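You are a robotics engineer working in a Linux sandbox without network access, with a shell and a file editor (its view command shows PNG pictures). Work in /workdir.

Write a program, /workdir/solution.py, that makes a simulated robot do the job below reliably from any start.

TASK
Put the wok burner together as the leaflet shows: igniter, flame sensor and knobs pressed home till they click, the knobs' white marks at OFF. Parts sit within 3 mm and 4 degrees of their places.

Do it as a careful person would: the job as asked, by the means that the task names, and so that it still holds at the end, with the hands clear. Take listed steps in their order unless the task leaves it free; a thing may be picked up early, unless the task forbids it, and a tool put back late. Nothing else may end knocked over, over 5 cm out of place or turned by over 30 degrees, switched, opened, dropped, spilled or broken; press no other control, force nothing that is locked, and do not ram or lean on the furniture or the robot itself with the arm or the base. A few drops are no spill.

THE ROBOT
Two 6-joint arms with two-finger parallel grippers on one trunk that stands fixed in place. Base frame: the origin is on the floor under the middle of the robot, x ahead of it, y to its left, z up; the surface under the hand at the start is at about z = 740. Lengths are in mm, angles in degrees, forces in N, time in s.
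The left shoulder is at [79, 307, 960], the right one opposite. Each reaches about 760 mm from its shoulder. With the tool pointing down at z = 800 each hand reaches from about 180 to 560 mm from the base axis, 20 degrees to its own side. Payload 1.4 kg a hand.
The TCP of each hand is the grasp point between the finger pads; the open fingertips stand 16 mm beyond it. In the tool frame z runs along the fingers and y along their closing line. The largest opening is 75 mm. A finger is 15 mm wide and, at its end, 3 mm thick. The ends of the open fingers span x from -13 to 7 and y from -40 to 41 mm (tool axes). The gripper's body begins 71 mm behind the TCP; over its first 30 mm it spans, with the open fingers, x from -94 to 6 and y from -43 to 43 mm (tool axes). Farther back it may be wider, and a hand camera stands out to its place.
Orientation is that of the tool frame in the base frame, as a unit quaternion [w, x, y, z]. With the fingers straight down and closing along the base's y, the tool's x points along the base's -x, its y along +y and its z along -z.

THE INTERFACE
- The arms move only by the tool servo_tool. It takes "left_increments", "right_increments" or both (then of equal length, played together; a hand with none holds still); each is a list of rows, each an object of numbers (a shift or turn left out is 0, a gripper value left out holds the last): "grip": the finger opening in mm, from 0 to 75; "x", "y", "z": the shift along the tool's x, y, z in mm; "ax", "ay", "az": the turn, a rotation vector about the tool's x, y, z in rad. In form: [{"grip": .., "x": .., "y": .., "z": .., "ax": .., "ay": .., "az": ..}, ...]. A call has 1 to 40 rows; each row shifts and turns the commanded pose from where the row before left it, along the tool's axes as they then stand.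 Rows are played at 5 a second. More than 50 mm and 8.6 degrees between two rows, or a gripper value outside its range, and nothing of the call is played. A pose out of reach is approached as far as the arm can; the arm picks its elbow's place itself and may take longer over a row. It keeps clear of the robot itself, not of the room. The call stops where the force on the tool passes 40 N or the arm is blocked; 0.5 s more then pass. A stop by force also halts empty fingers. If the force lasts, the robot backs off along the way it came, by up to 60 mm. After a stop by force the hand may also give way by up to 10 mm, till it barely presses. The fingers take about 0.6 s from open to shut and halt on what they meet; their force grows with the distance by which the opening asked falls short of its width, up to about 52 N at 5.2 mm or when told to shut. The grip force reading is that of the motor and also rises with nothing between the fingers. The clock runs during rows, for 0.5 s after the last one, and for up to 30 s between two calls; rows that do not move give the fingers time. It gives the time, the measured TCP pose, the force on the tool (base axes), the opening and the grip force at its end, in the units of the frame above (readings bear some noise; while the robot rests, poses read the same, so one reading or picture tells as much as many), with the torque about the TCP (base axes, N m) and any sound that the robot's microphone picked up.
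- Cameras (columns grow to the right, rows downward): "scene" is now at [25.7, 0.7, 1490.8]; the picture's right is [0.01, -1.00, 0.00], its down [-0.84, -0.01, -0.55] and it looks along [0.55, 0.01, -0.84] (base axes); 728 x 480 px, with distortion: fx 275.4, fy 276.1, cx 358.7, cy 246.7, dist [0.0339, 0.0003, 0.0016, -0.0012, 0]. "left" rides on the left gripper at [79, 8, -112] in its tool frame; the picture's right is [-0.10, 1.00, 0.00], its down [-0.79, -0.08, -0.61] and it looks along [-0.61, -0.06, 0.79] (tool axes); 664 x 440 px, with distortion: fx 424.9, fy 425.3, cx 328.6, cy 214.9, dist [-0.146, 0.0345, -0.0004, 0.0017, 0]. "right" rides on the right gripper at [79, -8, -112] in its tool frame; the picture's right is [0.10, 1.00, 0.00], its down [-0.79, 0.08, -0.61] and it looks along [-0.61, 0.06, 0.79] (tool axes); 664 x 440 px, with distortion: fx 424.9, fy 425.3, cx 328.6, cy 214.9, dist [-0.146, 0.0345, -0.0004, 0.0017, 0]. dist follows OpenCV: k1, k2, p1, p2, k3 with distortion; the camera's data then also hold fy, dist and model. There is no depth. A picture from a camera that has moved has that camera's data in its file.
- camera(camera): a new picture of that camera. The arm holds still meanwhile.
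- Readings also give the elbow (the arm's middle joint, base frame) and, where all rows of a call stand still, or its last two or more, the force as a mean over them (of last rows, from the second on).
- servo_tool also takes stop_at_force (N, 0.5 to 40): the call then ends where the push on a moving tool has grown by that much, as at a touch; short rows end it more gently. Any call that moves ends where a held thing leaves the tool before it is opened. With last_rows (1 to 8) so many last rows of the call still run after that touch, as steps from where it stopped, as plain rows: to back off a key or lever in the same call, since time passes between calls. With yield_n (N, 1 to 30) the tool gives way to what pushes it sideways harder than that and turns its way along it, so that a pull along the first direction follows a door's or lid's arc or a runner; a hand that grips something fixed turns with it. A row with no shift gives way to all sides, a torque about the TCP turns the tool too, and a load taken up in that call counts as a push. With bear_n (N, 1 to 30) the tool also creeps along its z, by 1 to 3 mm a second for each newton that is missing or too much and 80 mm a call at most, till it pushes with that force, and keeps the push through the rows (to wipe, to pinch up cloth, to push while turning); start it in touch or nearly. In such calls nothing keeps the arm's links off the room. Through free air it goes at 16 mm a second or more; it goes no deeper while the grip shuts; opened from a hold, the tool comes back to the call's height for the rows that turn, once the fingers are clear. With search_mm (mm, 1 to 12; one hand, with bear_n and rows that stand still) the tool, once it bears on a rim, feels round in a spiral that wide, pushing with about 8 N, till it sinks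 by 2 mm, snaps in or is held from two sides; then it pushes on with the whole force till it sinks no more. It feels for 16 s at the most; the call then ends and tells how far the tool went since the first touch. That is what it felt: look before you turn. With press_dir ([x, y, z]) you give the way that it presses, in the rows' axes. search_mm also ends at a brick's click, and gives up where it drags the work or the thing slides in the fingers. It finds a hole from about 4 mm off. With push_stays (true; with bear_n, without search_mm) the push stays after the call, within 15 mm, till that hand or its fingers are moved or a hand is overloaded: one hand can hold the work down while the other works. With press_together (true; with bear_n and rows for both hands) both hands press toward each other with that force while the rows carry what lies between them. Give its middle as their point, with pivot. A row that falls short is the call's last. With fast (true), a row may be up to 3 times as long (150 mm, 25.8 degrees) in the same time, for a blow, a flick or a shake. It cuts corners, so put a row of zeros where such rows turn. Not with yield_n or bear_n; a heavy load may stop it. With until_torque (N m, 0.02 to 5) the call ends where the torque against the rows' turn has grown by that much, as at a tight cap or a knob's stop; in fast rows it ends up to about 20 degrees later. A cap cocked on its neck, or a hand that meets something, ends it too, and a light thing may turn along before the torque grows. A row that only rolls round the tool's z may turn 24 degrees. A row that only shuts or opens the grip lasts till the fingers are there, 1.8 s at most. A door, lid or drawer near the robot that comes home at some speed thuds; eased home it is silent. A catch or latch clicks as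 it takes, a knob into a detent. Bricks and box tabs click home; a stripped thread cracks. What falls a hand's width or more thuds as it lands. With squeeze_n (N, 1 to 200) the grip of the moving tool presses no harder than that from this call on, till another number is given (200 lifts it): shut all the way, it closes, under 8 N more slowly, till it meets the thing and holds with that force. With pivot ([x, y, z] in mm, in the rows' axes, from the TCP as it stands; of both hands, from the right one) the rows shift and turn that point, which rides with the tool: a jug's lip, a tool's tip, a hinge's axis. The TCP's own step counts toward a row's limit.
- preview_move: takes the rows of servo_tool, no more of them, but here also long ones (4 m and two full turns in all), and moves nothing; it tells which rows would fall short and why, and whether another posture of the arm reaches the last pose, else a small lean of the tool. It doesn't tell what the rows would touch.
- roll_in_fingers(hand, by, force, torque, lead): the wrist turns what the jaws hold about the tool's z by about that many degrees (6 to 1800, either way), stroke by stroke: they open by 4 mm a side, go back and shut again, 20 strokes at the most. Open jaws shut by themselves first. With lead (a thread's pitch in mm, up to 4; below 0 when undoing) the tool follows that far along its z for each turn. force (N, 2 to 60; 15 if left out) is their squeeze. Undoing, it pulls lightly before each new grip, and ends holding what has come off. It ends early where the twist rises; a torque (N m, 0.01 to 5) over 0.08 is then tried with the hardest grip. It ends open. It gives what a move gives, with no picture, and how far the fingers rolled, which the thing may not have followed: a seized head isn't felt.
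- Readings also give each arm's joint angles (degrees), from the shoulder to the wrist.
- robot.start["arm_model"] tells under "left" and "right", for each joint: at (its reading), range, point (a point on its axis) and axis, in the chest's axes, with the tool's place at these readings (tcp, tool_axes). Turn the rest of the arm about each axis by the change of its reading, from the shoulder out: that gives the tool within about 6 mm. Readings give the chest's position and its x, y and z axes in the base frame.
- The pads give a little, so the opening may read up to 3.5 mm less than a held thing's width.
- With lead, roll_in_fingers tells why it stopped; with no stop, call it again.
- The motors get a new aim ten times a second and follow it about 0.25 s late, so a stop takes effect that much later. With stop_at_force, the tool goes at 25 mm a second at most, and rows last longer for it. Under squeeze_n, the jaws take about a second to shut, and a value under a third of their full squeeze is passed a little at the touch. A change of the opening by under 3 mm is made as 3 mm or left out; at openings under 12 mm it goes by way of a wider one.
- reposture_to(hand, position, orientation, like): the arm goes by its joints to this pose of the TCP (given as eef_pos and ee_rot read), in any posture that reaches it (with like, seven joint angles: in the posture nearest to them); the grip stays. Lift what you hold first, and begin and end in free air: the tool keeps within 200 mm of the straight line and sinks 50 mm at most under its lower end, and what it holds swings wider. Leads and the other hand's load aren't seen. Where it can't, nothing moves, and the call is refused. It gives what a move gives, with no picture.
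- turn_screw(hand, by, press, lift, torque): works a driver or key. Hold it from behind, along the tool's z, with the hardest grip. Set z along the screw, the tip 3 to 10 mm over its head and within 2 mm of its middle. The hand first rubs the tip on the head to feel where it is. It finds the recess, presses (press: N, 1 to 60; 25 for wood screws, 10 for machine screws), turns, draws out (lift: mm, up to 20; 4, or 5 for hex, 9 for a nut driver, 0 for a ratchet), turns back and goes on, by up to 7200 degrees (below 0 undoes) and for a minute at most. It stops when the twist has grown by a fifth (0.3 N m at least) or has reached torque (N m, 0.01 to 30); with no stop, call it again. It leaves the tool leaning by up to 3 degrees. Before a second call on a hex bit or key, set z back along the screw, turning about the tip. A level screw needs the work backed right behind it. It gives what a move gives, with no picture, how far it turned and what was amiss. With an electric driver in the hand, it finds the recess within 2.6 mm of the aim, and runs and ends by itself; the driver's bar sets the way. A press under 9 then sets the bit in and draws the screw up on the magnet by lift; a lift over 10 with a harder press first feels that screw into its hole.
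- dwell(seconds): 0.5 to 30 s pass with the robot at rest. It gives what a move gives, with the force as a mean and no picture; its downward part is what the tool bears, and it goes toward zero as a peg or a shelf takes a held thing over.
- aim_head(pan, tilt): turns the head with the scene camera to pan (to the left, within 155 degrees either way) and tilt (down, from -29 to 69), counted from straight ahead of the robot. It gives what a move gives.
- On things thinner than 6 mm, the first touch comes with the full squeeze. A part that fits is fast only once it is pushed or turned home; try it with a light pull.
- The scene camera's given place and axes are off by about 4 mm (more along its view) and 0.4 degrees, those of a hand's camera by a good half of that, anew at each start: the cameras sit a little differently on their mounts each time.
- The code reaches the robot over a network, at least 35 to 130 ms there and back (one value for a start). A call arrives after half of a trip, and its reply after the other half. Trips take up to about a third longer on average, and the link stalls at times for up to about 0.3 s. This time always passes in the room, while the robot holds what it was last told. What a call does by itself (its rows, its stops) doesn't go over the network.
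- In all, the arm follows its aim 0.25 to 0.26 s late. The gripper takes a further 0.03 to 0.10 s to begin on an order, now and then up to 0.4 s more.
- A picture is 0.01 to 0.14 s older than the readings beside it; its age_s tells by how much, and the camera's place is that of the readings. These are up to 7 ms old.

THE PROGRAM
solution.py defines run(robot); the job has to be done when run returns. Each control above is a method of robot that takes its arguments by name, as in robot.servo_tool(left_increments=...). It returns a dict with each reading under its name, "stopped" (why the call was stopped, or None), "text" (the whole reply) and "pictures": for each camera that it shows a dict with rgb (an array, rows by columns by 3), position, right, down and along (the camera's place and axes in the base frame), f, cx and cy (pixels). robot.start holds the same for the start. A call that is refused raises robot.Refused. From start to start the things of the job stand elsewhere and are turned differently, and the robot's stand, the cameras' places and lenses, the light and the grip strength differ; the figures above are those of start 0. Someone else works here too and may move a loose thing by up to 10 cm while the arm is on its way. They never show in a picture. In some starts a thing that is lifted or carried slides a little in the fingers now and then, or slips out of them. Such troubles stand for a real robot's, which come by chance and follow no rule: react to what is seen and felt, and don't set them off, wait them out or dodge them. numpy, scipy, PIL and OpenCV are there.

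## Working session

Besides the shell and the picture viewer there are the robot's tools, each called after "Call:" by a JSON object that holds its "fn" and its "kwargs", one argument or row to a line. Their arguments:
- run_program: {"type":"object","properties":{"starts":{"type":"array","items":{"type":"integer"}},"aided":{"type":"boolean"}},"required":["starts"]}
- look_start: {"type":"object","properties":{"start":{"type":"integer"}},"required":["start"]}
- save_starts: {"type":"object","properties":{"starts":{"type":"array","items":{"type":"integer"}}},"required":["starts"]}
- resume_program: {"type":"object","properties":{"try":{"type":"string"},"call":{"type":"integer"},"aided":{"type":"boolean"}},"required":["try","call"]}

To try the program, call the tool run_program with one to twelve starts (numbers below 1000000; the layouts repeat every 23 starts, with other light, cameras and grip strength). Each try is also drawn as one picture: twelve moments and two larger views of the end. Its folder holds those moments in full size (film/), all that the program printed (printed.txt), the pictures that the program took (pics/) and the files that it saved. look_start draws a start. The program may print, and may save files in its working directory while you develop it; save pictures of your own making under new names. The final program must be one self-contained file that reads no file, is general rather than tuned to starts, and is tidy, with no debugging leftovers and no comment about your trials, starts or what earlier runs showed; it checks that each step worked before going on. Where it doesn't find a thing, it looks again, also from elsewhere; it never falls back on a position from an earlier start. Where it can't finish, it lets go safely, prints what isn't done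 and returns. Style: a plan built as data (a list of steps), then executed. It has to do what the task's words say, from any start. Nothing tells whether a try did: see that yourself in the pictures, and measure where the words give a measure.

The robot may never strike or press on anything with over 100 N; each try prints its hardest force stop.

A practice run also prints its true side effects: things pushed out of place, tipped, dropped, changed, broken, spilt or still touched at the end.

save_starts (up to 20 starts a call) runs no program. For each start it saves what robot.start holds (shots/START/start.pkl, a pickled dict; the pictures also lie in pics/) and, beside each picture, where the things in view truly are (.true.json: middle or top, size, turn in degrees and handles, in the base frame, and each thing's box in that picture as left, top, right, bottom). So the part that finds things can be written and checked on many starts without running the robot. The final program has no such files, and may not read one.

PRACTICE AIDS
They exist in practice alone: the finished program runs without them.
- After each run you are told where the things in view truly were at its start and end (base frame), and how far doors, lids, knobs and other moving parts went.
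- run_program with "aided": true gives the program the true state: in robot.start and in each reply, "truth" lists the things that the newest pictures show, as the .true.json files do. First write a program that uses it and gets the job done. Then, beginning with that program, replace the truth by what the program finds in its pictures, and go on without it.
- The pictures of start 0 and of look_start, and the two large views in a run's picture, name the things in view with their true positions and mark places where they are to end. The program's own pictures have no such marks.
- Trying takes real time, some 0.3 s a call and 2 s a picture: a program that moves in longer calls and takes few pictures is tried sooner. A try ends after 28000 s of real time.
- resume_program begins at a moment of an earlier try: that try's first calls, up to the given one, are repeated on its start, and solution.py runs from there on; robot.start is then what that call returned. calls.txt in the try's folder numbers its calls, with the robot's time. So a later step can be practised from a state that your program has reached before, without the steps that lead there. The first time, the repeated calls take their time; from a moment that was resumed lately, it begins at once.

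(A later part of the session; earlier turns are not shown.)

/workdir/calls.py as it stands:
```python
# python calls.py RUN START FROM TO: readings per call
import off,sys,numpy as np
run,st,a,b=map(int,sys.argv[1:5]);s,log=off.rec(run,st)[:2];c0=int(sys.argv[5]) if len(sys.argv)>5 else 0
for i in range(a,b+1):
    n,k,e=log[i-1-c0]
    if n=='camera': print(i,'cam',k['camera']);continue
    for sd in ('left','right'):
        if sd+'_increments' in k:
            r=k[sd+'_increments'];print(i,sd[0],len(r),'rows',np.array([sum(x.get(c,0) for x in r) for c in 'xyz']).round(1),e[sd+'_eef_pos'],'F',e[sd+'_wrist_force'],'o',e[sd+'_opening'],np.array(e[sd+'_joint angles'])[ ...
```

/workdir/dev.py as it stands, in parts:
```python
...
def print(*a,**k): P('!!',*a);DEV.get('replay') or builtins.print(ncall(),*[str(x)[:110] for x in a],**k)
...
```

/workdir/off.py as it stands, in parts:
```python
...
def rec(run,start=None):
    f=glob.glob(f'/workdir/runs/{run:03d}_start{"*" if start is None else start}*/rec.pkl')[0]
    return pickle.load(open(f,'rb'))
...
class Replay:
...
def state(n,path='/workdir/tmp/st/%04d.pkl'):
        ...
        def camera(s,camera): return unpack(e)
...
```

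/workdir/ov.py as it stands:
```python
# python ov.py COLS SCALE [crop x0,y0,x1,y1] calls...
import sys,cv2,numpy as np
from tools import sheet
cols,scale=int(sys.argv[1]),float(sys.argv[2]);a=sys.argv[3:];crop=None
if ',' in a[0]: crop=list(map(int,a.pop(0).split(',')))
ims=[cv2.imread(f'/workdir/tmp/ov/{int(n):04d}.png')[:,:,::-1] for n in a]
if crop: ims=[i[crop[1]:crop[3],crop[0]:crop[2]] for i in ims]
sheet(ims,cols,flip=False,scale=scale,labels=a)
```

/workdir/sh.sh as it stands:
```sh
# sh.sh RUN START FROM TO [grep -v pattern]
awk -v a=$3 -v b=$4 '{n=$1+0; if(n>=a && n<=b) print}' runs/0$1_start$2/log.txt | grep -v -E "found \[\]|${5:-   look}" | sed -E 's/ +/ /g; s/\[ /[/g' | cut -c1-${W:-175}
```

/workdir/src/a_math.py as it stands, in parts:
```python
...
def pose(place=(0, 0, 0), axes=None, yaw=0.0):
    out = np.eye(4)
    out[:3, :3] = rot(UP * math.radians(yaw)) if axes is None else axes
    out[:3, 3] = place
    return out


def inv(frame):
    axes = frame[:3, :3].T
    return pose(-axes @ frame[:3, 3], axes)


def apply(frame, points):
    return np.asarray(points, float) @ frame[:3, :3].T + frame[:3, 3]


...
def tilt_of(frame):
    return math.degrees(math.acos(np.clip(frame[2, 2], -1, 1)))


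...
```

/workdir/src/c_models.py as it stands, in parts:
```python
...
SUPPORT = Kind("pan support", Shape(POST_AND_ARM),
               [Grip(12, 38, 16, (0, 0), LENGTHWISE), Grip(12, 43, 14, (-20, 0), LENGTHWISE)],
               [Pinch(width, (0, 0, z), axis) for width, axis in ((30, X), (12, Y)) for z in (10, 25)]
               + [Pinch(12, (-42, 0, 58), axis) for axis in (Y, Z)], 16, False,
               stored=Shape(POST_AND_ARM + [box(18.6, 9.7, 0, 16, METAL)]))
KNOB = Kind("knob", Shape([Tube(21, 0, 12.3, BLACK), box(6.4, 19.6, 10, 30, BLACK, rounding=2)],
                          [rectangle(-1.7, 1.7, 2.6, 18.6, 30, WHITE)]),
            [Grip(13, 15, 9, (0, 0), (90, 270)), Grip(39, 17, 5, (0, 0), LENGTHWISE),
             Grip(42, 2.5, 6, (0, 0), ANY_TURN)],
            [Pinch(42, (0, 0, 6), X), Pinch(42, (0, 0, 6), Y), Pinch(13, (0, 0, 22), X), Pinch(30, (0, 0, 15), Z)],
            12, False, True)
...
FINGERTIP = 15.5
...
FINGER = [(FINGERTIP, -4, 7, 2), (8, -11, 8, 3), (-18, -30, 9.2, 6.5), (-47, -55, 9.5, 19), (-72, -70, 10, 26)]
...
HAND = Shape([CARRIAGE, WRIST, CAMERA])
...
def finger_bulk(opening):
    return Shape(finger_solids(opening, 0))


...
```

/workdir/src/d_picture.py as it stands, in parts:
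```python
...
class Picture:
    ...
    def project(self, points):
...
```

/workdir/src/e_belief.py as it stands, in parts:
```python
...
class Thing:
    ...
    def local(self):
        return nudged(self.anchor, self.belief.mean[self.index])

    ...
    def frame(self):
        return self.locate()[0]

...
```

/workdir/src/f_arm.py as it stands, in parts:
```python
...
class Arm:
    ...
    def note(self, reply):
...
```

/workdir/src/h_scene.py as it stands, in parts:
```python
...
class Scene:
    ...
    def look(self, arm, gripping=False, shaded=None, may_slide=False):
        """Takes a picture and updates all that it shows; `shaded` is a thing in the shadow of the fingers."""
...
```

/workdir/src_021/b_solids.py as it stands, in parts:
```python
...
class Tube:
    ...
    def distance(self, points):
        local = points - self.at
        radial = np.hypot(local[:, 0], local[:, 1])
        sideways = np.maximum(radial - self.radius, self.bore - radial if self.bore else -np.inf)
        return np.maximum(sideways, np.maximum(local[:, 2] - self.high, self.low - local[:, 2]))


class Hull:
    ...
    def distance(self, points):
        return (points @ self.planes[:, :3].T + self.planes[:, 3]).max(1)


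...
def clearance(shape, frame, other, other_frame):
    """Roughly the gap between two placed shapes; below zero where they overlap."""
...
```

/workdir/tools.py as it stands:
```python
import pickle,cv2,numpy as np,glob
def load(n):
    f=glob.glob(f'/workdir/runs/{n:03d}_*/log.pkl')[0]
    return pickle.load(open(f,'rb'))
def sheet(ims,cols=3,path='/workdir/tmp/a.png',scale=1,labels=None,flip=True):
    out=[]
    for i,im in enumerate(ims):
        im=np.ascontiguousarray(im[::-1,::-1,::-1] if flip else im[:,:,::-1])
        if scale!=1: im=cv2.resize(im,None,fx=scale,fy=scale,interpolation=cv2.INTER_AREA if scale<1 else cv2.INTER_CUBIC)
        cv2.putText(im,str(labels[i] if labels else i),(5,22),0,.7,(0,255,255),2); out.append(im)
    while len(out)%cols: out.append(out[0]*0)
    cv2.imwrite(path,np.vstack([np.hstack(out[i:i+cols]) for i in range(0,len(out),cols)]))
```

```bash
cd /workdir && bash sh.sh 25 50 305 352 | cut -c1-130 | grep -v "   look" | head -24;  python calls.py 25 50 326 336;  echo; bash sh.sh 25 51 470 505 | cut -c1-130 | grep -v "   look" | head -14; python calls.py 25 51 639 644; python calls.py 25 60 610 617
```

```text
307 558 load [1.6 -4.9 83.5] open 11.6 off [9.5 -6.5 63.7] tilt 14.9 yaw -2.4
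309 561 steer err [0.5 0.1 -1.5 0.1 -0. -0.2] lag [6. -1.1 7. ]
310 561 load [3.1 -4.5 83.7] open 11.6 off [2.5 3.5 27. ] tilt 5.1 yaw 0.4
319 569 steer err [-0.5 -0.3 -0.2 0.1 0.1 0. ] lag [5. -0.8 5.9]
319 569 sink [-1 -1 0]
320 571 sink r lag [3.3 -1. 0. ] F [0.5 0. 0.6] off [2.8 1.8 16. ] tilt 5.6 yaw 0.0 TRUE [533 -314 793] y-90 t4
321 574 sink r lag [-15.9 -1.5 -7.9] F [3.5 1. 1.6] off [3.4 -7. 15.5] tilt 4.8 yaw 0.7 TRUE [528 -314 793] y-89 t4
322 577 sink r lag [2.1 12.3 -3. ] F [1.4 -1.9 0.7] off [-2.9 -5.5 15.2] tilt 4.2 yaw 1.0 TRUE [528 -311 793] y-89 t4
323 579 sink r lag [3.1 1.7 -11.6] F [-2.6 0.2 4.4] off [-3.4 -5.3 13.1] tilt 0.2 yaw 0.8 TRUE [530 -311 793] y-89 t1
324 582 sink r lag [4.1 -1.4 -7.9] F [1.1 0.2 1.7] off [-1. 2.2 11.7] tilt 1.1 yaw 0.3 TRUE [536 -314 793] y-90 t1
325 582 load [1.8 -3.9 83.5] open 11.6 off [0.2 3.1 13.1] tilt 1.5 yaw 0.5
328 586 load [1.2 -3.4 83.7] open 11.6 off [-5.5 -3.8 59.7] tilt 4.3 yaw 0.1
330 590 steer err [0.9 0.4 -0.8 0.1 0.2 -0. ] lag [5.3 -0. 3.5]
331 590 load [2.3 -2.9 83.1] open 11.6 off [-4.7 2.7 27.7] tilt 6.4 yaw 0.3
335 593 steer err [-0.2 0.3 0. 0. 0. 0. ] lag [5.6 1.1 5.1]
335 593 sink [1 -1 0]
336 595 sink r lag [4. 0.9 1.9] F [0. 0.6 -1.3] off [-3.9 1.1 13.5] tilt 5.4 yaw 0.2 TRUE [533 -312 794] y-90 t6
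337 598 sink r lag [-18.1 1.2 -5.6] F [3. -0.4 -0.8] off [-4.5 -4.8 13. ] tilt 4.7 yaw 0.4 TRUE [531 -312 794] y-89 t7
338 601 sink r lag [-1.6 -9. 0.7] F [2.3 1.3 -1. ] off [6.9 -2.8 12.8] tilt 3.5 yaw -0.3 TRUE [531 -321 793] y-90 t7
339 603 sink r lag [0.3 -0.1 1.7] F [-7.1 0.9 -0.7] off [5.5 -2.7 -0.1] tilt 0.6 yaw 0.2 TRUE [533 -318 779] y-89 t3
340 606 sink r lag [6.4 3. 5.1] F [-5.6 -1.5 -3.3] off [3.4 -1.3 -1.2] tilt 0.9 yaw 0.2 TRUE [534 -318 778] y-89 t2
341 606 load [2.2 -2.3 83.2] open 11.6 off [4. -0.9 -1.4] tilt 0.9 yaw 0.4
344 610 load [2.9 -1.4 82.9] open 11.6 off [0.1 -2.2 62.4] tilt 4.0 yaw 0.1
347 615 steer err [0. -1.2 0.9 0. 0.1 -0.1] lag [5.2 -2.9 5.8]
326 r 9 rows [ -7.6   2.7 -24.7] [532.4, -317.0, 850.0] F [-2.4, -0.1, -2.2] o 11.6 [ -2.  44.  72.  57. 106.  83.]  
327 r 4 rows [-10.5  -3.1 -38.8] [523.7, -317.7, 886.6] F [0.7, 1.0, -1.7] o 11.6 [ -4.  39.  73.  60. 101.  82.]  
328 cam right
329 r 9 rows [ 5.5 -1.9 33. ] [527.5, -319.5, 857.9] F [2.8, 0.2, -1.2] o 11.6 [ -4.  39.  79.  52. 101.  82.]  
330 r 2 rows [ 1.3 -0.2  4.2] [527.2, -319.2, 854.4] F [2.1, -0.6, -1.3] o 11.6 [ -4.  39.  80.  51. 101.  82.]  
331 cam right
332 r 2 rows [ 1.9 -0.7  7.1] [527.1, -320.2, 846.1] F [-6.5, 0.4, -2.7] o 11.6 [ -4.  40.  80.  50. 101.  82.]  
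333 r 1 rows [ 0.8  0.6 -0.7] [527.4, -318.3, 846.3] F [-1.5, -0.7, -2.4] o 11.6 [ -4.  40.  80.  50. 101.  82.]  
334 r 1 rows [ 0.5  0.4 -0.6] [528.0, -318.4, 846.5] F [-0.9, -0.9, -2.1] o 11.6 [ -3.  40.  80.  50. 102.  82.]  
335 r 1 rows [ 0.7  0.  -0.5] [528.1, -317.6, 847.0] F [-1.5, 0.7, -2.7] o 11.6 [ -3.  40.  80.  50. 102.  82.]  
336 r 5 rows [ 2.4 -4.4  9.4] [526.9, -317.4, 840.0] F [0.0, 0.6, -1.3] o 11.6 [ -3.  41.  80.  50. 102.  82.]  

470 786 steer err [1. -0.9 -2. 0. 0.3 0.1] lag [3. 4.1 3.7]
471 786 load [30.7 -0. 52.3] open 11.7 off [4.2 -2.2 28.7] tilt 5.2 yaw -0.1
481 802 load [34.1 -0. 54.4] open 11.7 off [8.1 -2. 62.3] tilt 8.3 yaw -0.7
483 806 steer err [-0.8 -0.7 -1.6 -0. 0.1 -0.3] lag [6.5 1.1 4.9]
484 806 load [34. 0.1 54.9] open 11.7 off [3.6 4.1 27.5] tilt 5.4 yaw 0.1
493 814 steer err [-0.7 0.1 -1.2 0.2 0.2 0.1] lag [-2.8 3.7 -9.7]
493 814 sink [-1 -1 0]
494 816 sink r lag [-4.2 3.3 -19.6] F [1.3 -0.4 6.1] off [3.7 3.2 20.7] tilt 6.2 yaw -0.3 TRUE [524 -191 791] y-88 t5
495 818 sink r lag [-28.8 0. -25. ] F [2.2 -0.4 7. ] off [3.9 -0.2 20.7] tilt 5.6 yaw -0.2 TRUE [524 -190 791] y-88 t4
496 822 sink r lag [-11.8 19.6 -20.4] F [-3.1 -3.5 6.4] off [1. 1.5 20.6] tilt 5.7 yaw -0.1 TRUE [524 -190 791] y-88 t4
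497 824 sink r lag [-11.7 7.5 -31.9] F [-7.1 -2.1 9.4] off [-2. 2.2 19.1] tilt 1.8 yaw 0.4 TRUE [525 -188 791] y-88 t1
498 827 sink r lag [-4.8 2.1 -31.4] F [-0.1 -0.5 9.1] off [-2.9 3.1 19.5] tilt 1.4 yaw 0.6 TRUE [526 -188 791] y-88 t1
499 827 load [33.9 0.5 55.1] open 11.7 off [-1.8 3.7 19.7] tilt 1.1 yaw 0.5
502 831 load [35.3 0.3 60. ] open 11.7 off [-0.5 -5. 49. ] tilt 3.8 yaw -0.2
639 r 5 rows [-1.8  0.4 18. ] [459.7, -54.4, 835.1] F [2.4, 2.0, 2.5] o 57.9 [ 35.  55.  57.  68.  87. -69.]  
640 r 2 rows [1.3 0.7 5.5] [459.3, -54.2, 834.7] F [1.6, -0.2, 3.4] o 57.9 [ 35.  55.  57.  69.  86. -69.]  
641 r 2 rows [1.5 0.3 5.1] [461.2, -55.0, 834.1] F [-3.2, -3.6, 4.3] o 57.9 [ 35.  55.  57.  68.  86. -69.]  
642 r 3 rows [ -0.2  -1.7 -18.1] [459.8, -56.6, 833.9] F [-4.0, -3.5, -1.2] o 57.9 [ 35.  55.  57.  68.  86. -69.]  
643 r 1 rows [1.2 1.7 0.2] [458.7, -57.0, 834.3] F [1.9, 1.5, -0.3] o 57.9 [ 35.  54.  58.  68.  86. -69.]  
644 r 1 rows [0 0 0] [458.7, -57.1, 834.2] F [1.6, 2.0, -0.3] o 57.9 [ 35.  54.  58.  68.  86. -69.]  
610 r 5 rows [-3.5  1.8 17.9] [697.4, -278.5, 755.3] F [-3.8, -1.1, 1.5] o 57.8 [ 2. 78. 35. 29. 91.  2.]  
611 r 1 rows [ 1.6 -0.6  0.6] [697.5, -278.4, 755.1] F [1.6, -0.3, 0.8] o 57.8 [ 2. 78. 36. 29. 91.  2.]  
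612 r 1 rows [ 1.5 -0.7  0.5] [697.8, -279.1, 754.7] F [1.9, -0.3, 1.1] o 57.8 [ 2. 78. 36. 28. 91.  2.]  
613 r 1 rows [ 1.5 -0.7  0.1] [697.7, -278.8, 755.8] F [4.8, -0.9, 0.4] o 57.8 [ 2. 78. 35. 29. 91.  2.]  
614 r 1 rows [ 2.8 -0.6  1. ] [697.7, -279.0, 755.6] F [4.3, 1.0, 3.3] o 57.8 [ 2. 78. 35. 29. 91.  2.]  
615 r 2 rows [-13.    0.3  -7.8] [696.6, -279.4, 757.9] F [-3.0, 0.5, 0.3] o 57.8 [ 2. 78. 35. 30. 91.  2.]  
616 r 1 rows [-0.5 -0.4 -2.5] [695.4, -279.8, 759.2] F [10.1, 0.0, -3.0] o 57.8 [ 2. 78. 35. 31. 91.  2.]  
617 r 1 rows [0 0 0] [694.7, -279.7, 757.8] F [2.1, -0.1, 0.1] o 57.8 [ 2. 78. 35. 31. 91.  2.]  
```

```bash
cd /workdir && bash sh.sh 25 50 262 306 xxx | cut -c1-140 | tail -32; python calls.py 25 50 290 304
```

```text
262 470 look l f0.93 tray0.88 base0.92 panrt0.90 igner0.87 panrt0.97 innap0.60 outng0.77 innwn0.34
262 470 released [0.2 0.3 -0.5] tilt 1.1 yaw 134.9 TRUE [432 18 854] y-136 t0
262 470 TAKE panrt [530. -345. 744.] right w 12 lean 30 last [-74. -44. 70.] cost 9
266 487 look r f0.77 tray0.94 panrt0.93 panrt0.88
268 491 steer err [0.3 1.1 0.8 -0.1 -0.2 0.1] lag [-0.1 -1.4 -2.1]
269 491 look r f0.84 tray0.94 panrt0.92 panrt0.87
270 493 steer err [-0.1 -0.1 0.2 0.1 0.1 0. ] lag [-0.8 -1.6 -1.8]
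272 494 look r f0.84 tray0.93 panrt0.89 panrt0.80
272 494 held: opening 11.9 vs plan [-0.2 -0.8 1.7] tilt 0.1 yaw -1.2
276 508 look r f0.84 tray0.91 base0.88 panrt0.67
276 508 load [-1. 0.1 71.9] open 11.6 off [3.5 1.7 42.4] tilt 12.3 yaw -0.6
290 533 look r f0.84 tray0.94 panrt0.90 panrt0.81
290 533 load [13.5 -0.1 83.3] open 11.6 off [-17.9 0.7 56.3] tilt 15.0 yaw 1.4
292 536 steer err [1. 0.4 -0.7 -0.2 -0.2 0. ] lag [4.5 -0.3 4.2]
293 536 look r f0.84 tray0.93 panrt0.93 panrt0.71
293 536 load [13.3 -0.1 83.5] open 11.6 off [-4.8 2.1 26.6] tilt 5.3 yaw 0.1
298 541 steer err [0. -0.3 -0.3 -0.1 -0. -0.2] lag [3.8 -2.3 3.8]
298 541 sink [1 -1 0]
299 543 sink r lag [2.4 -2. -0.3] F [-1.9 -0.4 1. ] off [-4.6 1. 14.5] tilt 5.5 yaw 0.3 TRUE [534 -312 793] y-91 t4
300 546 sink r lag [-19.7 -2.1 -6.4] F [2.4 0.1 0.8] off [-4.1 -3.9 14.4] tilt 5.0 yaw 0.6 TRUE [532 -312 793] y-91 t4
301 548 sink r lag [0.7 -5.6 -0.2] F [-2.9 0.5 1.3] off [15.3 -9.2 15.4] tilt 2.5 yaw -0.4 TRUE [525 -328 793] y-91 t3
302 551 sink r lag [3.4 1.4 -13.6] F [3.4 -0.2 4.6] off [13.9 -8.7 16. ] tilt 2.1 yaw 0.3 TRUE [527 -326 792] y-91 t4
303 554 sink r lag [0.8 -0.1 -7.5] F [0.8 0.8 1.6] off [4.9 4.4 10.1] tilt 1.2 yaw 0.2 TRUE [537 -319 788] y-92 t10
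304 554 look r f0.84 tray0.90 panrt0.93 panrt0.22
304 554 load [13.7 0.3 83.7] open 11.6 off [2.7 5.6 9.2] tilt 1.5 yaw 0.2
290 cam right
291 r 9 rows [12.4 -2.7 30.5] [527.9, -312.2, 850.0] F [-0.8, -1.1, -1.9] o 11.6 [  2.  44.  72.  59. 114.  88.]  
292 r 1 rows [ 1.7  2.  -2.5] [528.6, -309.8, 852.4] F [-2.5, -1.0, -3.2] o 11.6 [  2.  44.  72.  60. 114.  89.]  
293 cam right
294 r 2 rows [ 1.7 -0.6  5.8] [529.8, -309.6, 848.5] F [0.6, 0.3, -1.9] o 11.6 [  2.  44.  72.  59. 114.  89.]  
295 r 1 rows [-0.  -0.9  1.5] [528.7, -310.0, 845.5] F [0.3, 0.3, -1.0] o 11.6 [  2.  44.  73.  58. 114.  89.]  
296 r 1 rows [-0.8  0.1 -0.3] [528.7, -310.3, 845.6] F [0.5, 0.6, -3.0] o 11.6 [  2.  44.  73.  58. 114.  89.]  
297 r 1 rows [-0.8  0.1 -0.2] [528.7, -309.7, 846.0] F [-8.3, -0.4, -1.9] o 11.6 [  2.  44.  73.  58. 114.  89.]  
298 r 1 rows [-1.4  0.   0.3] [528.8, -312.1, 846.7] F [-0.5, -0.4, -2.5] o 11.6 [  2.  44.  73.  58. 114.  89.]  
299 r 5 rows [ 4.6 -3.2  9. ] [527.9, -312.0, 840.4] F [-1.9, -0.4, 1.0] o 11.6 [  2.  45.  73.  58. 114.  89.]  
300 r 11 rows [  2.9 -26.3   4.7] [523.9, -312.5, 840.3] F [2.4, 0.1, 0.8] o 11.6 [  2.  45.  74.  58. 114.  88.]  
301 r 11 rows [-20.4  15.7   3.5] [520.2, -328.2, 839.7] F [-2.9, 0.5, 1.3] o 11.6 [  1.  45.  74.  59. 116.  88.]  
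302 r 9 rows [19.8  7.4  6.2] [524.5, -320.3, 838.4] F [3.4, -0.2, 4.6] o 11.6 [  3.  50.  66.  66. 119.  89.]  
303 r 11 rows [ 3.9  8.  -4.9] [534.9, -313.0, 833.5] F [0.8, 0.8, 1.6] o 11.6 [  3.  50.  66.  63. 118.  90.]  
304 cam right
```

```bash
cd /workdir && python calls.py 25 50 273 289; python - <<'E'
from off import *
s,log=rec(25,50)[:2]
for i in range(272,291):
    e=log[i-1][2];print(i,[(t['centre'],t['yaw'],t['tilt']) for t in e.get('truth') or [] if 'support' in t['name'] and t['centre'][2]>780],end='; ')
E
timeout 500 python rp.py 25 50 276 290 > /dev/null; python ov.py 2 0.5 276 290
```

```text
273 r 9 rows [-12.3  -0.2 -22.9] [530.9, -315.9, 824.5] F [-3.0, 0.0, -2.5] o 11.6 [  3.  51.  66.  63. 118.  89.]  
274 r 40 rows [  73.6  272.9 -146.5] [491.0, 65.3, 948.6] F [-4.4, -3.1, -4.6] o 11.6 [38. 51. 42. 54. 83. -6.]  
275 r 7 rows [11.   5.9 21.8] [487.1, 72.4, 920.0] F [1.4, 1.2, -3.2] o 11.6 [39. 50. 51. 47. 82. -7.]  
276 cam right
277 r 4 rows [7.5 1.5 9.4] [487.5, 76.3, 918.1] F [-3.2, -2.9, -2.5] o 11.6 [40. 65. 21. 67. 83. -8.]  
278 r 4 rows [ 9.2 -0.   7.4] [484.9, 74.4, 913.5] F [3.0, 1.8, 0.1] o 11.6 [40. 66. 19. 69. 83. -8.]  
279 r 3 rows [ 4.3 -0.6  5.2] [485.6, 73.3, 913.1] F [2.8, 1.5, -0.9] o 11.6 [40. 66. 19. 69. 83. -7.]  
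280 r 3 rows [ 3.8 -0.5  5. ] [484.4, 75.0, 912.2] F [-1.4, -2.5, 1.7] o 11.6 [40. 67. 18. 70. 84. -7.]  
281 r 3 rows [ 3.7 -1.2  4.1] [484.9, 73.2, 912.0] F [0.5, 1.1, 4.6] o 11.6 [40. 65. 22. 67. 84. -7.]  
282 r 3 rows [ 2.8 -1.8  4.3] [484.6, 72.3, 907.2] F [-0.7, -0.4, 3.4] o 11.6 [40. 69. 14. 72. 83. -8.]  
283 r 3 rows [ 0.2 -1.2  0.4] [486.2, 73.6, 912.2] F [-0.6, -0.5, 4.9] o 11.6 [40. 69. 14. 72. 83. -8.]  
284 r 3 rows [ 4.  -0.6  4.1] [486.2, 73.1, 911.9] F [-0.9, 0.0, 5.0] o 11.6 [40. 66. 18. 69. 83. -7.]  
285 r 3 rows [ 3.5 -0.6  4. ] [486.4, 73.5, 911.3] F [-2.1, -1.0, 6.8] o 11.6 [40. 68. 16. 70. 83. -8.]  
286 r 4 rows [-17.4   4.8 -24.6] [482.5, 71.9, 906.4] F [0.1, 0.0, -0.4] o 11.6 [40. 70. 13. 73. 83. -7.]  
287 r 9 rows [ -1.    2.9 -28.5] [474.9, 64.5, 926.3] F [0.1, 0.2, -2.6] o 11.6 [40. 67. 14. 75. 83. -7.]  
288 r 40 rows [-126.3 -287.4   32.1] [528.2, -314.3, 894.2] F [0.6, 0.3, -0.8] o 11.6 [ -2.  43.  63.  69. 103.  84.]  
289 r 2 rows [1.8 0.9 8.3] [529.3, -314.3, 885.4] F [2.8, -0.1, -1.2] o 11.6 [ -2.  44.  64.  67. 103.  84.]  
272 []; 273 []; 274 [([488.0, 63.0, 896.0], 42.0, 5)]; 275 [([484.0, 70.0, 867.0], 45.0, 5)]; 276 [([484.0, 70.0, 867.0], 45.0, 5)]; 277 [([479.0, 68.0, 860.0], 45.0, 4)]; 278 [([478.0, 67.0, 860.0], 45.0, 4)]; 279 [([477.0, 67.0, 860.0], 45.0, 4)]; 280 [([477.0, 68.0, 860.0], 45.0, 4)]; 281 [([477.0, 68.0, 860.0], 45.0, 4)]; 282 [([477.0, 67.0, 860.0], 45.0, 4)]; 283 [([478.0, 67.0, 860.0], 45.0, 4)]; 284 [([478.0, 67.0, 860.0], 45.0, 4)]; 285 [([478.0, 67.0, 860.0], 45.0, 4)]; 286 [([477.0, 67.0, 860.0], 45.0, 4)]; 287 [([466.0, 57.0, 873.0], 45.0, 5)]; 288 [([533.0, -306.0, 847.0], -90.0, 11)]; 289 [([534.0, -306.0, 838.0], -90.0, 11)]; 290 [([534.0, -306.0, 838.0], -90.0, 11)]; 
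```

View /workdir/tmp/a.png

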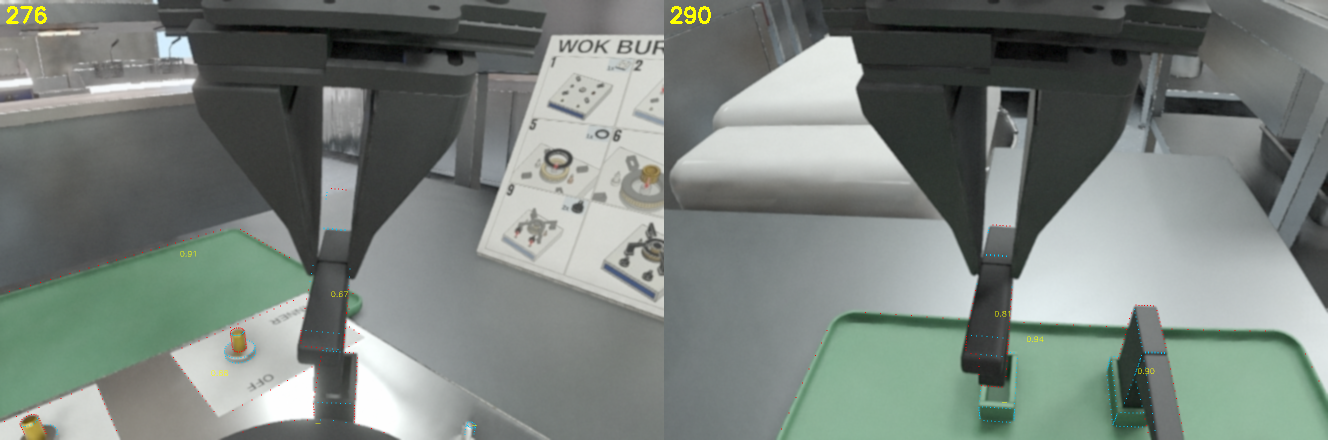

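```bash
cd /workdir && cat src/e_belief.py; sed -n 40,135p src/d_picture.py
```

```text
# ---------------------------------------------------------------- what is believed about poses

def sigmas(shift, turn):
    """Six standard deviations, from one or three in mm and one or three in degrees."""
    return np.r_[np.broadcast_to(shift, 3), np.radians(np.broadcast_to(turn, 3))]


def carried(slopes, arm):
    """How a frame moves that rides at the offset `arm` on a frame that moves by `slopes`."""
    return np.vstack([slopes[:3] + np.cross(slopes[3:].T, arm).T, slopes[3:]])


def turned(frame):
    return np.kron(np.eye(2), frame[:3, :3])


def sight_noise(shape, frame):
    """How far a fit may be off as a whole, because the shape is not quite true."""
    sight, turn = unit(frame[:3, 3]), shape.tolerance / shape.reach
    noise = np.diag(np.repeat([shape.tolerance ** 2, turn ** 2], 3))
    noise[:3, :3] += np.outer(sight, sight) * (turn * np.linalg.norm(frame[:3, 3])) ** 2
    return noise


class Belief:
    """A Kalman filter over the small corrections to every pose and to the arms' readings."""

    def __init__(self):
        self.mean, self.covariance = np.zeros(0), np.zeros((0, 0))

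    def reserve(self, deviations):
        index = np.arange(len(deviations)) + len(self.mean)
        self.mean = np.r_[self.mean, np.zeros(len(index))]
        self.covariance = np.pad(self.covariance, (0, len(index)))
        self.fade(index, 0.0, deviations)
        return index

    def fade(self, index, kept, deviations):
        """Forgets all but the share `kept` of what is known about these corrections."""
        self.mean[index] *= kept
        self.covariance[index] *= kept
        self.covariance[:, index] *= kept
        self.covariance[index, index] += (1 - kept ** 2) * np.square(deviations)

    def learn(self, observe, fit, noise):
        """Takes in a fit of the pose that observe() gives together with its slopes."""
        prior = self.mean
        for _ in range(3):
            frame, slopes = observe()
            spread = slopes @ self.covariance @ slopes.T + noise
            gain = self.covariance @ slopes.T @ np.linalg.inv(np.eye(6) + fit.information @ spread)
            self.mean = prior + gain @ (fit.pull - fit.information @ (gap(fit.frame, frame) + slopes @ (prior - self.mean)))
        covariance = self.covariance - gain @ fit.information @ slopes @ self.covariance
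        self.covariance = (covariance + covariance.T) / 2

    def locate(self):
        """The root of all poses: the robot's base frame."""
        return np.eye(4), np.zeros((6, len(self.mean)))


class Thing:
    """A shape whose pose is estimated relative to what carries it."""

    def __init__(self, belief, shape, kind=None):
        self.belief, self.shape, self.kind = belief, shape, kind
        self.is_round = bool(kind and kind.is_round)
        self.index = belief.reserve(np.zeros(6))
        self.parent, self.anchor, self.score = None, np.eye(4), None
        self.was_seen = self.was_taken = self.has_clicked = False

    def put(self, parent, anchor, deviations):
        self.parent, self.anchor = parent, anchor
        self.belief.fade(self.index, 0.0, deviations)

    def local(self):
        return nudged(self.anchor, self.belief.mean[self.index])

    def locate(self):
        """The pose, and how it changes with the belief's corrections."""
        outer, slopes = self.parent.locate()
        frame = outer @ self.local()
        slopes = carried(slopes, frame[:3, 3] - outer[:3, 3])
        slopes[:, self.index] += turned(outer)
        return frame, slopes

    def frame(self):
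        return self.locate()[0]

    def relative_to(self, other):
        (frame, slopes), (outer, outer_slopes) = self.locate(), other.locate()
        return inv(outer) @ frame, turned(outer).T @ (slopes - carried(outer_slopes, frame[:3, 3] - outer[:3, 3]))

    def attach(self, parent):
        change = np.eye(len(self.belief.mean))
        self.anchor, change[self.index] = self.relative_to(parent)
        self.parent = parent
        self.belief.mean[self.index] = 0
        self.belief.covariance = change @ self.belief.covariance @ change.T

    def loosen(self, deviations, about=(0, 0, 0)):
        """Allows for a move along and around the parent's axes, through the thing's own point `about`."""
        moves = carried(np.diag(deviations), -self.local()[:3, :3] @ about)
        self.belief.covariance[np.ix_(self.index, self.index)] += moves @ moves.T

    def expected(self, camera):
        """The pose at which the camera should see the thing, and its covariance."""
        frame, slopes = self.relative_to(camera)
        return frame, slopes @ self.belief.covariance @ slopes.T + sight_noise(self.shape, frame)

    def fit(self, picture, camera, others):
        return picture.follow(self.shape, *self.expected(camera), others)

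    def learn(self, camera, fit):
        self.belief.learn(lambda: self.relative_to(camera), fit, sight_noise(self.shape, fit.frame))



    def contains(self, points, margin=4):
        pixels = self.project(points)
        return ((pixels > margin) & (pixels < self.size - 1 - margin)).all(-1) & (points[..., 2] > 20)

    def mask(self, solids, frame):
        for solid in solids:
            pixels = self.project(apply(frame, solid.edges()[:, :3]))
            cv2.fillConvexPoly(self.free, cv2.convexHull(pixels.astype(np.int32)), 0)

    def rate(self, shape, frame, twists, depth):
        """How well the colours `depth` inside and outside of the shape's outline suit each nudge of the frame."""
        contour = shape.contour(frame)
        chosen = np.flatnonzero(contour.is_outline)
        chosen = chosen[::len(chosen) // 70 + 1]
        look, turns = contour.look[chosen], Rotation.from_rotvec(twists[:, 3:]).as_matrix()
        found, free = [], 1
        for side in (-1, 1):
            arms = contour.place[chosen] + side * depth * contour.out[chosen] - frame[:3, 3]
            pixels = self.project(arms @ turns.transpose(0, 2, 1) + (frame[:3, 3] + twists[:, :3])[:, None])
            u, v = np.moveaxis((pixels + 0.5).clip(0, self.size - 1).astype(int), -1, 0)
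            found.append(self.tints[v, u])
            free = free * self.free[v, u]
        coloured = np.maximum(found[0][..., 1] / 0.1, found[0][..., 2] / 0.04)
        own = np.select([look == WARM, look == GREEN], [found[0][..., 1] / 0.1, 1], 2 - coloured).clip(0, 1)
        return (likeness(look, *found) * own * free).sum(1) / np.maximum(free.sum(1), 0.6 * len(chosen) + 1)

    def slopes(self, contour, origin):
        """For each edge point: its pixel, its outward normal, and how far a twist moves it along that normal."""
        pixels = self.project(contour.place)
        moves = np.stack([self.project(contour.place + 0.1 * axis) - pixels for axis in np.eye(3)], axis=2) / 0.1
        normals = unit(np.einsum("nij,nj->ni", moves, contour.along)[:, ::-1] * [-1, 1])
        slopes = np.einsum("ni,nij->nj", normals, moves)
        side = np.where((slopes * contour.out).sum(1) < 0, -1, 1)[:, None]
        return pixels, normals * side, np.c_[slopes, np.cross(contour.place - origin, slopes)] * side

    def nearest_edges(self, contour, pixels, normals, scale):
        """Along each normal: the offset of the most likely edge, and how likely it is."""
        steps = np.arange(-int(3 * scale) - 3, int(3 * scale) + 4.0)
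        line = pixels[:, None] + steps[:, None] * normals[:, None]
        aside = 1.3 * normals[:, None, ::-1] * [-1, 1]
        strips = [cv2.remap(self.rgb, (line + k * aside).astype(np.float32), None, cv2.INTER_LINEAR,
                            borderMode=cv2.BORDER_REPLICATE) for k in (-1, 0, 1)]
        colour = sum(strips) / 3
        step = np.linalg.norm(colour[:, 1:-3] - colour[:, 3:-1], axis=2)
        sideways = np.linalg.norm(strips[0] - strips[2], axis=2)[:, 2:-2]
        contrast = np.maximum(step - 0.7 * sideways, 0) ** 2 / (colour.mean(2)[:, 2:-2] + 12)
        suits = likeness(contour.look[:, None], tints(colour[:, :-4]), tints(colour[:, 4:]))
        match = contrast / (contrast + 1.5) * np.where(contour.is_outline[:, None], suits, 0.4)
        before, here, after = step[:, :-2], step[:, 1:-1], step[:, 2:]
        offsets = steps[3:-3] + (0.5 * (before - after) / np.minimum(before - 2 * here + after, -1e-6)).clip(-0.5, 0.5)
        weights = match[:, 1:-1] * (here >= before) * (here > after) * np.exp(-0.5 * (offsets / scale) ** 2)
        best = np.arange(len(pixels)), weights.argmax(1)
        return offsets[best], weights[best]

    def visible(self, shape, frame, others):
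        contour = shape.contour(frame, others)
        keep = self.contains(contour.place)
        return Contour(*(column[keep] for column in contour))

    def fit(self, shape, expected, covariance, others, frame, scale):
        """Draws the shape from `frame` onto the edges, first from `scale` pixels away, mindful of what was expected."""
        drawn = None
        for scale in [*np.geomspace(scale, 1.3, 2 + int(2.5 * math.log(scale))), 1.3]:
            if drawn is None or np.abs(gap(drawn, frame) * [1, 1, 1, 50, 50, 50]).max() > 1:
                drawn, contour = frame, self.visible(shape, frame, others)
            if len(contour.place) < 8:
                return Fit(frame, np.zeros((6, 6)), np.zeros(6), 0.0, 0, 0.0)
            moved = contour._replace(place=apply(frame @ inv(drawn), contour.place))
            pixels, normals, slopes = self.slopes(moved, frame[:3, 3])
            offsets, weights = self.nearest_edges(contour, pixels, normals, scale)
            trust = weights / (0.5 * scale ** 2 + shape.tolerance ** 2 * (slopes[:, :3] ** 2).sum(1))
            information = slopes.T @ (slopes * trust[:, None])
            pull = slopes.T @ (trust * offsets) + information @ gap(expected, frame)
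            twist = covariance @ np.linalg.solve(np.eye(6) + information @ covariance, pull)
            frame = nudged(expected, twist)
        found, count = np.minimum(weights / 0.5, 1), contour.is_outline.sum()
        return Fit(frame, information, pull - information @ twist, found[contour.is_outline].sum() / (count + 2), count,
                   found.sum())

    def follow(self, shape, expected, covariance, others):
        """The best fit near the expected pose; where that is vague, poses are tried at random first."""
        slopes = self.slopes(self.visible(shape, expected, others), expected[:3, 3])[2]
        doubt = math.sqrt(((slopes @ covariance) * slopes).sum() / max(len(slopes), 1))
        fits = [self.fit(shape, expected, covariance, others, expected, np.clip(1.5 * doubt, 2, 8))]
        if doubt > 2 and fits[0].score < 0.8:
            values, vectors = np.linalg.eigh(covariance)
            draws = np.random.default_rng(0).normal(0, 1.4, (2500, 6))
            twists = (draws * np.sqrt(values.clip(0))) @ vectors.T
            scale = np.clip(0.4 * doubt, 3, 6)
            ratings = self.rate(shape, expected, twists, scale * expected[2, 3] / self.focal[0])
            for k in np.argsort(0.002 * (draws ** 2).sum(1) - ratings)[:3]:
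                fits.append(self.fit(shape, expected, covariance, others, nudged(expected, twists[k]), scale))
        return max(fits, key=lambda fit: fit.evidence)
```

```bash
cd /workdir && cat > t13.py <<'E'
# slides: true centre of the held part in the read tool frame, per call while held
from off import *
for run in (21,25):
  for f in sorted(glob.glob('/workdir/runs/%03d_start*/rec.pkl'%run)):
    s,log=pickle.load(open(f,'rb'))[:2];prev={}
    for i,(n,k,e) in enumerate(log,1):
        if n!='servo_tool': continue
        for sd in ('left','right'):
            if e[sd+'_grasp_force']<20 or e[sd+'_opening']<4: prev.pop(sd,0);continue
            T=pose(e[sd+'_eef_pos'],Rotation.from_quat(np.roll(e[sd+'_ee_rot'],-1)).as_matrix())
            ts=[t for t in e.get('truth') or [] if 'base' not in t['name'] and 'tray' not in t['name']]
            if not ts: continue
            want=prev.get(sd,(None,))[0]
            ts=[t for t in ts if want in (None,t['name'])]
            if not ts: continue
            t=min(ts,key=lambda t:np.linalg.norm(t['centre']-T[:3,3]));p=apply(inv(T),t['centre'])
            if np.linalg.norm(p)>75: continue
            if sd in prev and sd+'_increments' in k and len(k[sd+'_increments'])>5:
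                d=p-prev[sd][1]
                if abs(d[2])>5 and len(k)==1: print(run,f.split('/')[-2][9:],i,t['name'],'rows',len(k[sd+'_increments']),'d',d.round(),'lean %.0f'%(180-tilt_of(T)),'tilt',prev[sd][2],'->',t['tilt'])
            prev[sd]=(t['name'],p,t['tilt'])
E
python t13.py | awk '{print}' | head -70
```

```text
21 46 247 outer crown rows 23 d [ -5. -14.  -5.] lean 5 tilt 6 -> 1
21 50 602 pan support rows 40 d [-14.  -8.   5.] lean 16 tilt 1 -> 2
21 51 376 pan support rows 32 d [6. 4. 6.] lean 22 tilt 0 -> 5
21 55 435 pan support rows 40 d [ 0. -2.  7.] lean 34 tilt 1 -> 4
21 55 520 pan support rows 9 d [ 1. -1. 20.] lean 3 tilt 0 -> 1
21 60 123 flame sensor rows 26 d [-6.  3.  9.] lean 7 tilt 0 -> 1
21 60 326 pan support rows 40 d [-7.  1. 11.] lean 30 tilt 1 -> 8
21 60 329 pan support rows 9 d [ -0.   7. -10.] lean 41 tilt 3 -> 6
21 60 344 pan support rows 10 d [ 1. -2.  5.] lean 36 tilt 5 -> 1
21 60 363 pan support rows 29 d [-8.  0.  5.] lean 15 tilt 0 -> 2
21 60 504 pan support rows 20 d [22.  2. -5.] lean 27 tilt 2 -> 2
21 60 506 pan support rows 6 d [-8. -8.  5.] lean 33 tilt 2 -> 6
21 68 118 flame sensor rows 33 d [-0. -1. 10.] lean 27 tilt 0 -> 2
25 46 374 pan support rows 40 d [0. 1. 6.] lean 2 tilt 1 -> 14
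25 50 273 pan support rows 9 d [11.  0. 17.] lean 28 tilt 0 -> 0
25 51 305 pan support rows 8 d [-1.  2. -6.] lean 38 tilt 3 -> 4
25 51 466 pan support rows 9 d [ 2. -1. 11.] lean 14 tilt 0 -> 1
25 55 277 inner crown rows 30 d [10.  9. -5.] lean 28 tilt 2 -> 2
25 55 532 pan support rows 31 d [ 19. -15.  -7.] lean 14 tilt 1 -> 7
25 60 317 pan support rows 40 d [-7. -1. 10.] lean 36 tilt 1 -> 3
25 60 318 pan support rows 9 d [ 0.  3. -7.] lean 38 tilt 3 -> 4
25 68 279 pan support rows 8 d [ 4. -1. -5.] lean 38 tilt 5 -> 4
```

```bash
cd /workdir && cp tmp/st/0276.pkl tmp/s50_276.pkl && cp tmp/st/0290.pkl tmp/s50_290.pkl && timeout 550 python rp.py 25 51 636 657 > /dev/null; python ov.py 2 0.5 638 656; cat > t12.py <<'E'
from off import *
job=state(633,'/workdir/runs/025_start51/job_%04d.pkl') if os.path.exists('/workdir/runs/025_start51/job_0633.pkl') else None
for n in (638,656):
    sc,arm,gr=state(n);k=[t for t in sc.things if t.kind is KNOB and t.was_taken and not t.has_clicked][0]
    T=arm.frame()@pose((0,0,20));print(n,'knob in base',(inv(sc.base.frame())@k.frame())[:3,3],'tool in base',(inv(sc.base.frame())@T).round(2)[:3])
    for t in sc.things:
        c=clearance(finger_bulk(58),T,t.shape,t.frame());h=clearance(HAND,T,t.shape,t.frame())
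        if min(c,h)<10: print('  ',t.kind and t.kind.name,'fingers %.1f hand %.1f'%(c,h),(inv(sc.base.frame())@t.frame())[:3,3])
E
python t12.py; sed -n 120,179p src/b_solids.py
```

```text
638 knob in base [107.56  29.16  70.4 ] tool in base [[  0.95   0.29  -0.08 108.71]
 [  0.29  -0.96  -0.03  30.47]
 [ -0.08   0.    -1.    87.65]]
   None fingers 1.8 hand 54.2 [0. 0. 0.]
   pan support fingers 5.8 hand 6.7 [ 73.94 105.22  69.81]
   pan support fingers 4.5 hand 9.3 [ 74.09 -44.33  69.9 ]
   knob fingers 7.1 hand 39.9 [107.56  29.16  70.4 ]
656 knob in base [107.5   29.25  70.31] tool in base [[  0.97  -0.24   0.02 110.46]
 [ -0.24  -0.97   0.01  28.76]
 [  0.01  -0.02  -1.    90.58]]
   None fingers 4.8 hand 54.7 [0. 0. 0.]
   pan support fingers 2.6 hand 8.7 [ 73.92 105.2   69.86]
   pan support fingers 2.1 hand 7.0 [ 74.23 -44.37  69.89]
   knob fingers 6.7 hand 43.7 [107.5   29.25  70.31]

class Shape:
    """Solids and painted borders that belong together, true to within `tolerance`."""

    def __init__(self, solids, borders=(), tolerance=0.15):
        self.solids, self.tolerance = solids, tolerance
        shown = [solid for solid in solids if solid.look != HIDDEN]
        self.tubes = [solid for solid in shown if isinstance(solid, Tube) and solid.high - solid.low > 4]
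        self.rows = np.vstack([solid.edges() for solid in shown] + list(borders))
        self.points = np.vstack([solid.edges() for solid in solids] + list(borders))[:, :3]
        self.middle = (self.points.min(0) + self.points.max(0)) / 2
        self.reach = np.linalg.norm(self.points - self.middle, axis=1).max() + 3
        self.top = self.points[:, 2].max()

    def contour(self, frame, others=()):
        """The edge points that an eye at the origin sees of the shape at `frame`, among other placed shapes."""
        eye = inv(frame)[:3, 3]
        rows = np.vstack([self.rows] + [tube.flanks(eye) for tube in self.tubes])
        point, along, one, two = (rows[:, k:k + 3] for k in (0, 3, 6, 9))
        sight, look = unit(eye - point), rows[:, 13].astype(int)
        facing = np.c_[(one * sight).sum(1), (two * sight).sum(1)]
        is_outline = facing.min(1) < 0.08
        middle, out = unit(one + two), unit(np.cross(along, sight))
        out *= np.where((out * middle).sum(1) < 0, -1, 1)[:, None]
        bulge = np.where(is_outline[:, None], out, middle)
        place = point + rows[:, 12:13] * (bulge - middle / np.maximum((one * middle).sum(1), 0.3)[:, None])
        before, beside = apply(frame, point + 0.5 * bulge + 0.8 * sight), apply(frame, point + 1.5 * out)
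        keep = np.flatnonzero((facing.max(1) > 0.03) & (np.abs((along * sight).sum(1)) < 0.95))
        for other, other_frame in [(self, frame), *others]:
            back = inv(other_frame)
            keep = keep[~other.blocks(apply(back, before[keep]), back[:3, 3])]
            is_outline[keep] &= ~other.blocks(apply(back, 3 * beside[keep]), back[:3, 3], look[keep])
        return Contour(apply(frame, place[keep]), along[keep] @ frame[:3, :3].T, out[keep] @ frame[:3, :3].T,
                       look[keep], (is_outline & (look != METAL))[keep])

    def blocks(self, points, eye, looks=None):
        """Which lines from the points to the eye meet a solid (of their own look, if looks are given)."""
        way = eye - points
        t = (((self.middle - points) * way).sum(1) / (way * way).sum(1)).clip(0, 1)
        near = np.linalg.norm(points + t[:, None] * way - self.middle, axis=1) < self.reach
        out = np.zeros(len(points), bool)
        for solid in self.solids:
            asked = near if looks is None else near & (looks == solid.look)
            if asked.any():
                out[asked] |= solid.blocks(points[asked], eye)
        return out

    def distance(self, points):
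        return min(solid.distance(points).min() for solid in self.solids)


def clearance(shape, frame, other, other_frame):
    """Roughly the gap between two placed shapes; below zero where they overlap."""
    relative = inv(other_frame) @ frame
    apart = np.linalg.norm(apply(relative, shape.middle) - other.middle) - shape.reach - other.reach
    if apart > 10:
        return apart
    return min(other.distance(apply(relative, shape.points)), shape.distance(apply(inv(relative), other.points)))
```

View /workdir/tmp/a.png

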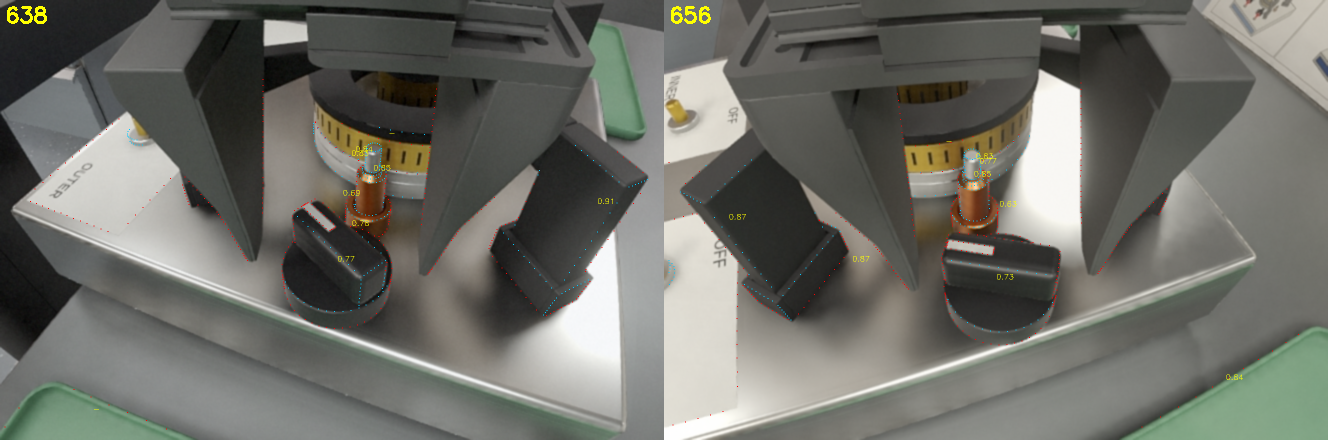

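```bash
cd /workdir && cat > t12.py <<'E'
from off import *
s,log=rec(25,51)[:2]
for n,m in ((638,641),(656,659)):
    sc,arm,gr=state(n);sc.look(arm)
    for i in range(n+1,m+1): arm.note(log[i-1][2])
    T=arm.frame();print(n,m,log[m-1][2][arm.side+'_eef_pos'],'tool in base',(inv(sc.base.frame())@T)[:3,3])
    for t in sc.things:
        if t.kind is SUPPORT and clearance(HAND,T,t.shape,t.frame())<25:
            P=apply(inv(T)@t.frame(),t.shape.points)
            top=P[P[:,2]<P[:,2].min()+4]
            d=[min(so.distance(p[None]).min() for so in finger_bulk(58).solids) for p in P];k=np.argmin(d)
            print('   nearest to finger',P[k].round(1),'%.1f'%d[k],' top z %.1f'%P[:,2].min(),'top x range',top[:,0].min().round(),top[:,0].max().round(),'|y|',np.abs(top[:,1]).min().round(),np.abs(top[:,1]).max().round())
E
python t12.py
```

```text
638 641 [461.2, -55.0, 834.1] tool in base [107.08  30.74  93.56]
   nearest to finger [-53.4 -52.4 -34.9] 8.9  top z -41.4 top x range -37.0 1.0 |y| 63.0 92.0
   nearest to finger [-56.4  49.6 -38.1] 6.9  top z -39.3 top x range -74.0 -45.0 |y| 30.0 78.0
   nearest to finger [-122.8  -71.6  -26.8] 68.5  top z -28.2 top x range -168.0 -123.0 |y| 66.0 137.0
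656 659 [458.8, -60.4, 845.1] tool in base [110.35  30.19  99.25]
   nearest to finger [-53.4 -52.  -35.7] 8.2  top z -35.9 top x range -89.0 -41.0 |y| 10.0 80.0
   nearest to finger [-125.5   67.6  -36.3] 65.9  top z -42.0 top x range -173.0 -132.0 |y| 72.0 131.0
   nearest to finger [-54.7  50.2 -36.7] 6.5  top z -39.5 top x range -70.0 -1.0 |y| 45.0 92.0
   nearest to finger [-142.3   -1.9  -34.6] 80.9  top z -38.6 top x range -212.0 -143.0 |y| 0.0 40.0
```

```bash
cd /workdir && cat > t12.py <<'E'
from off import *
import off
ims=[]
for n in (638,656):
  sc,arm,gr=state(n);pic=Picture(sc.robot.camera(arm.side)['pictures'][arm.side]);C=inv(arm.camera.local())
  im=cv2.resize((255*(pic.rgb/255.)**.6).astype(np.uint8),None,fx=1.5,fy=1.5)
  for F,col in ((FINGER,(255,0,0)),([(FINGERTIP, -4, 7, 2), (8, -11, 8, 3), (-18, -30, 9.2, 6.5), (-39, -57, 9.5, 24), (-72, -70, 10, 26)],(0,255,0))):
    for side in (1,-1):
      pts=[[(x,side*(arm.opening/2+y),z) for x,y in ((far,0),(far,th),(near,th),(near,0))] for z,far,near,th in F]
      P=np.array([pic.project(apply(C,p)) for p in pts])*1.5
      for l in P: cv2.polylines(im,[l.astype(np.int32)],True,col,1)
      for l in P.transpose(1,0,2): cv2.polylines(im,[l.astype(np.int32)],False,col,1)
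  ims.append(im[200:])
sheet(ims,1)
E
python t12.py
```

```text
(no output)
```

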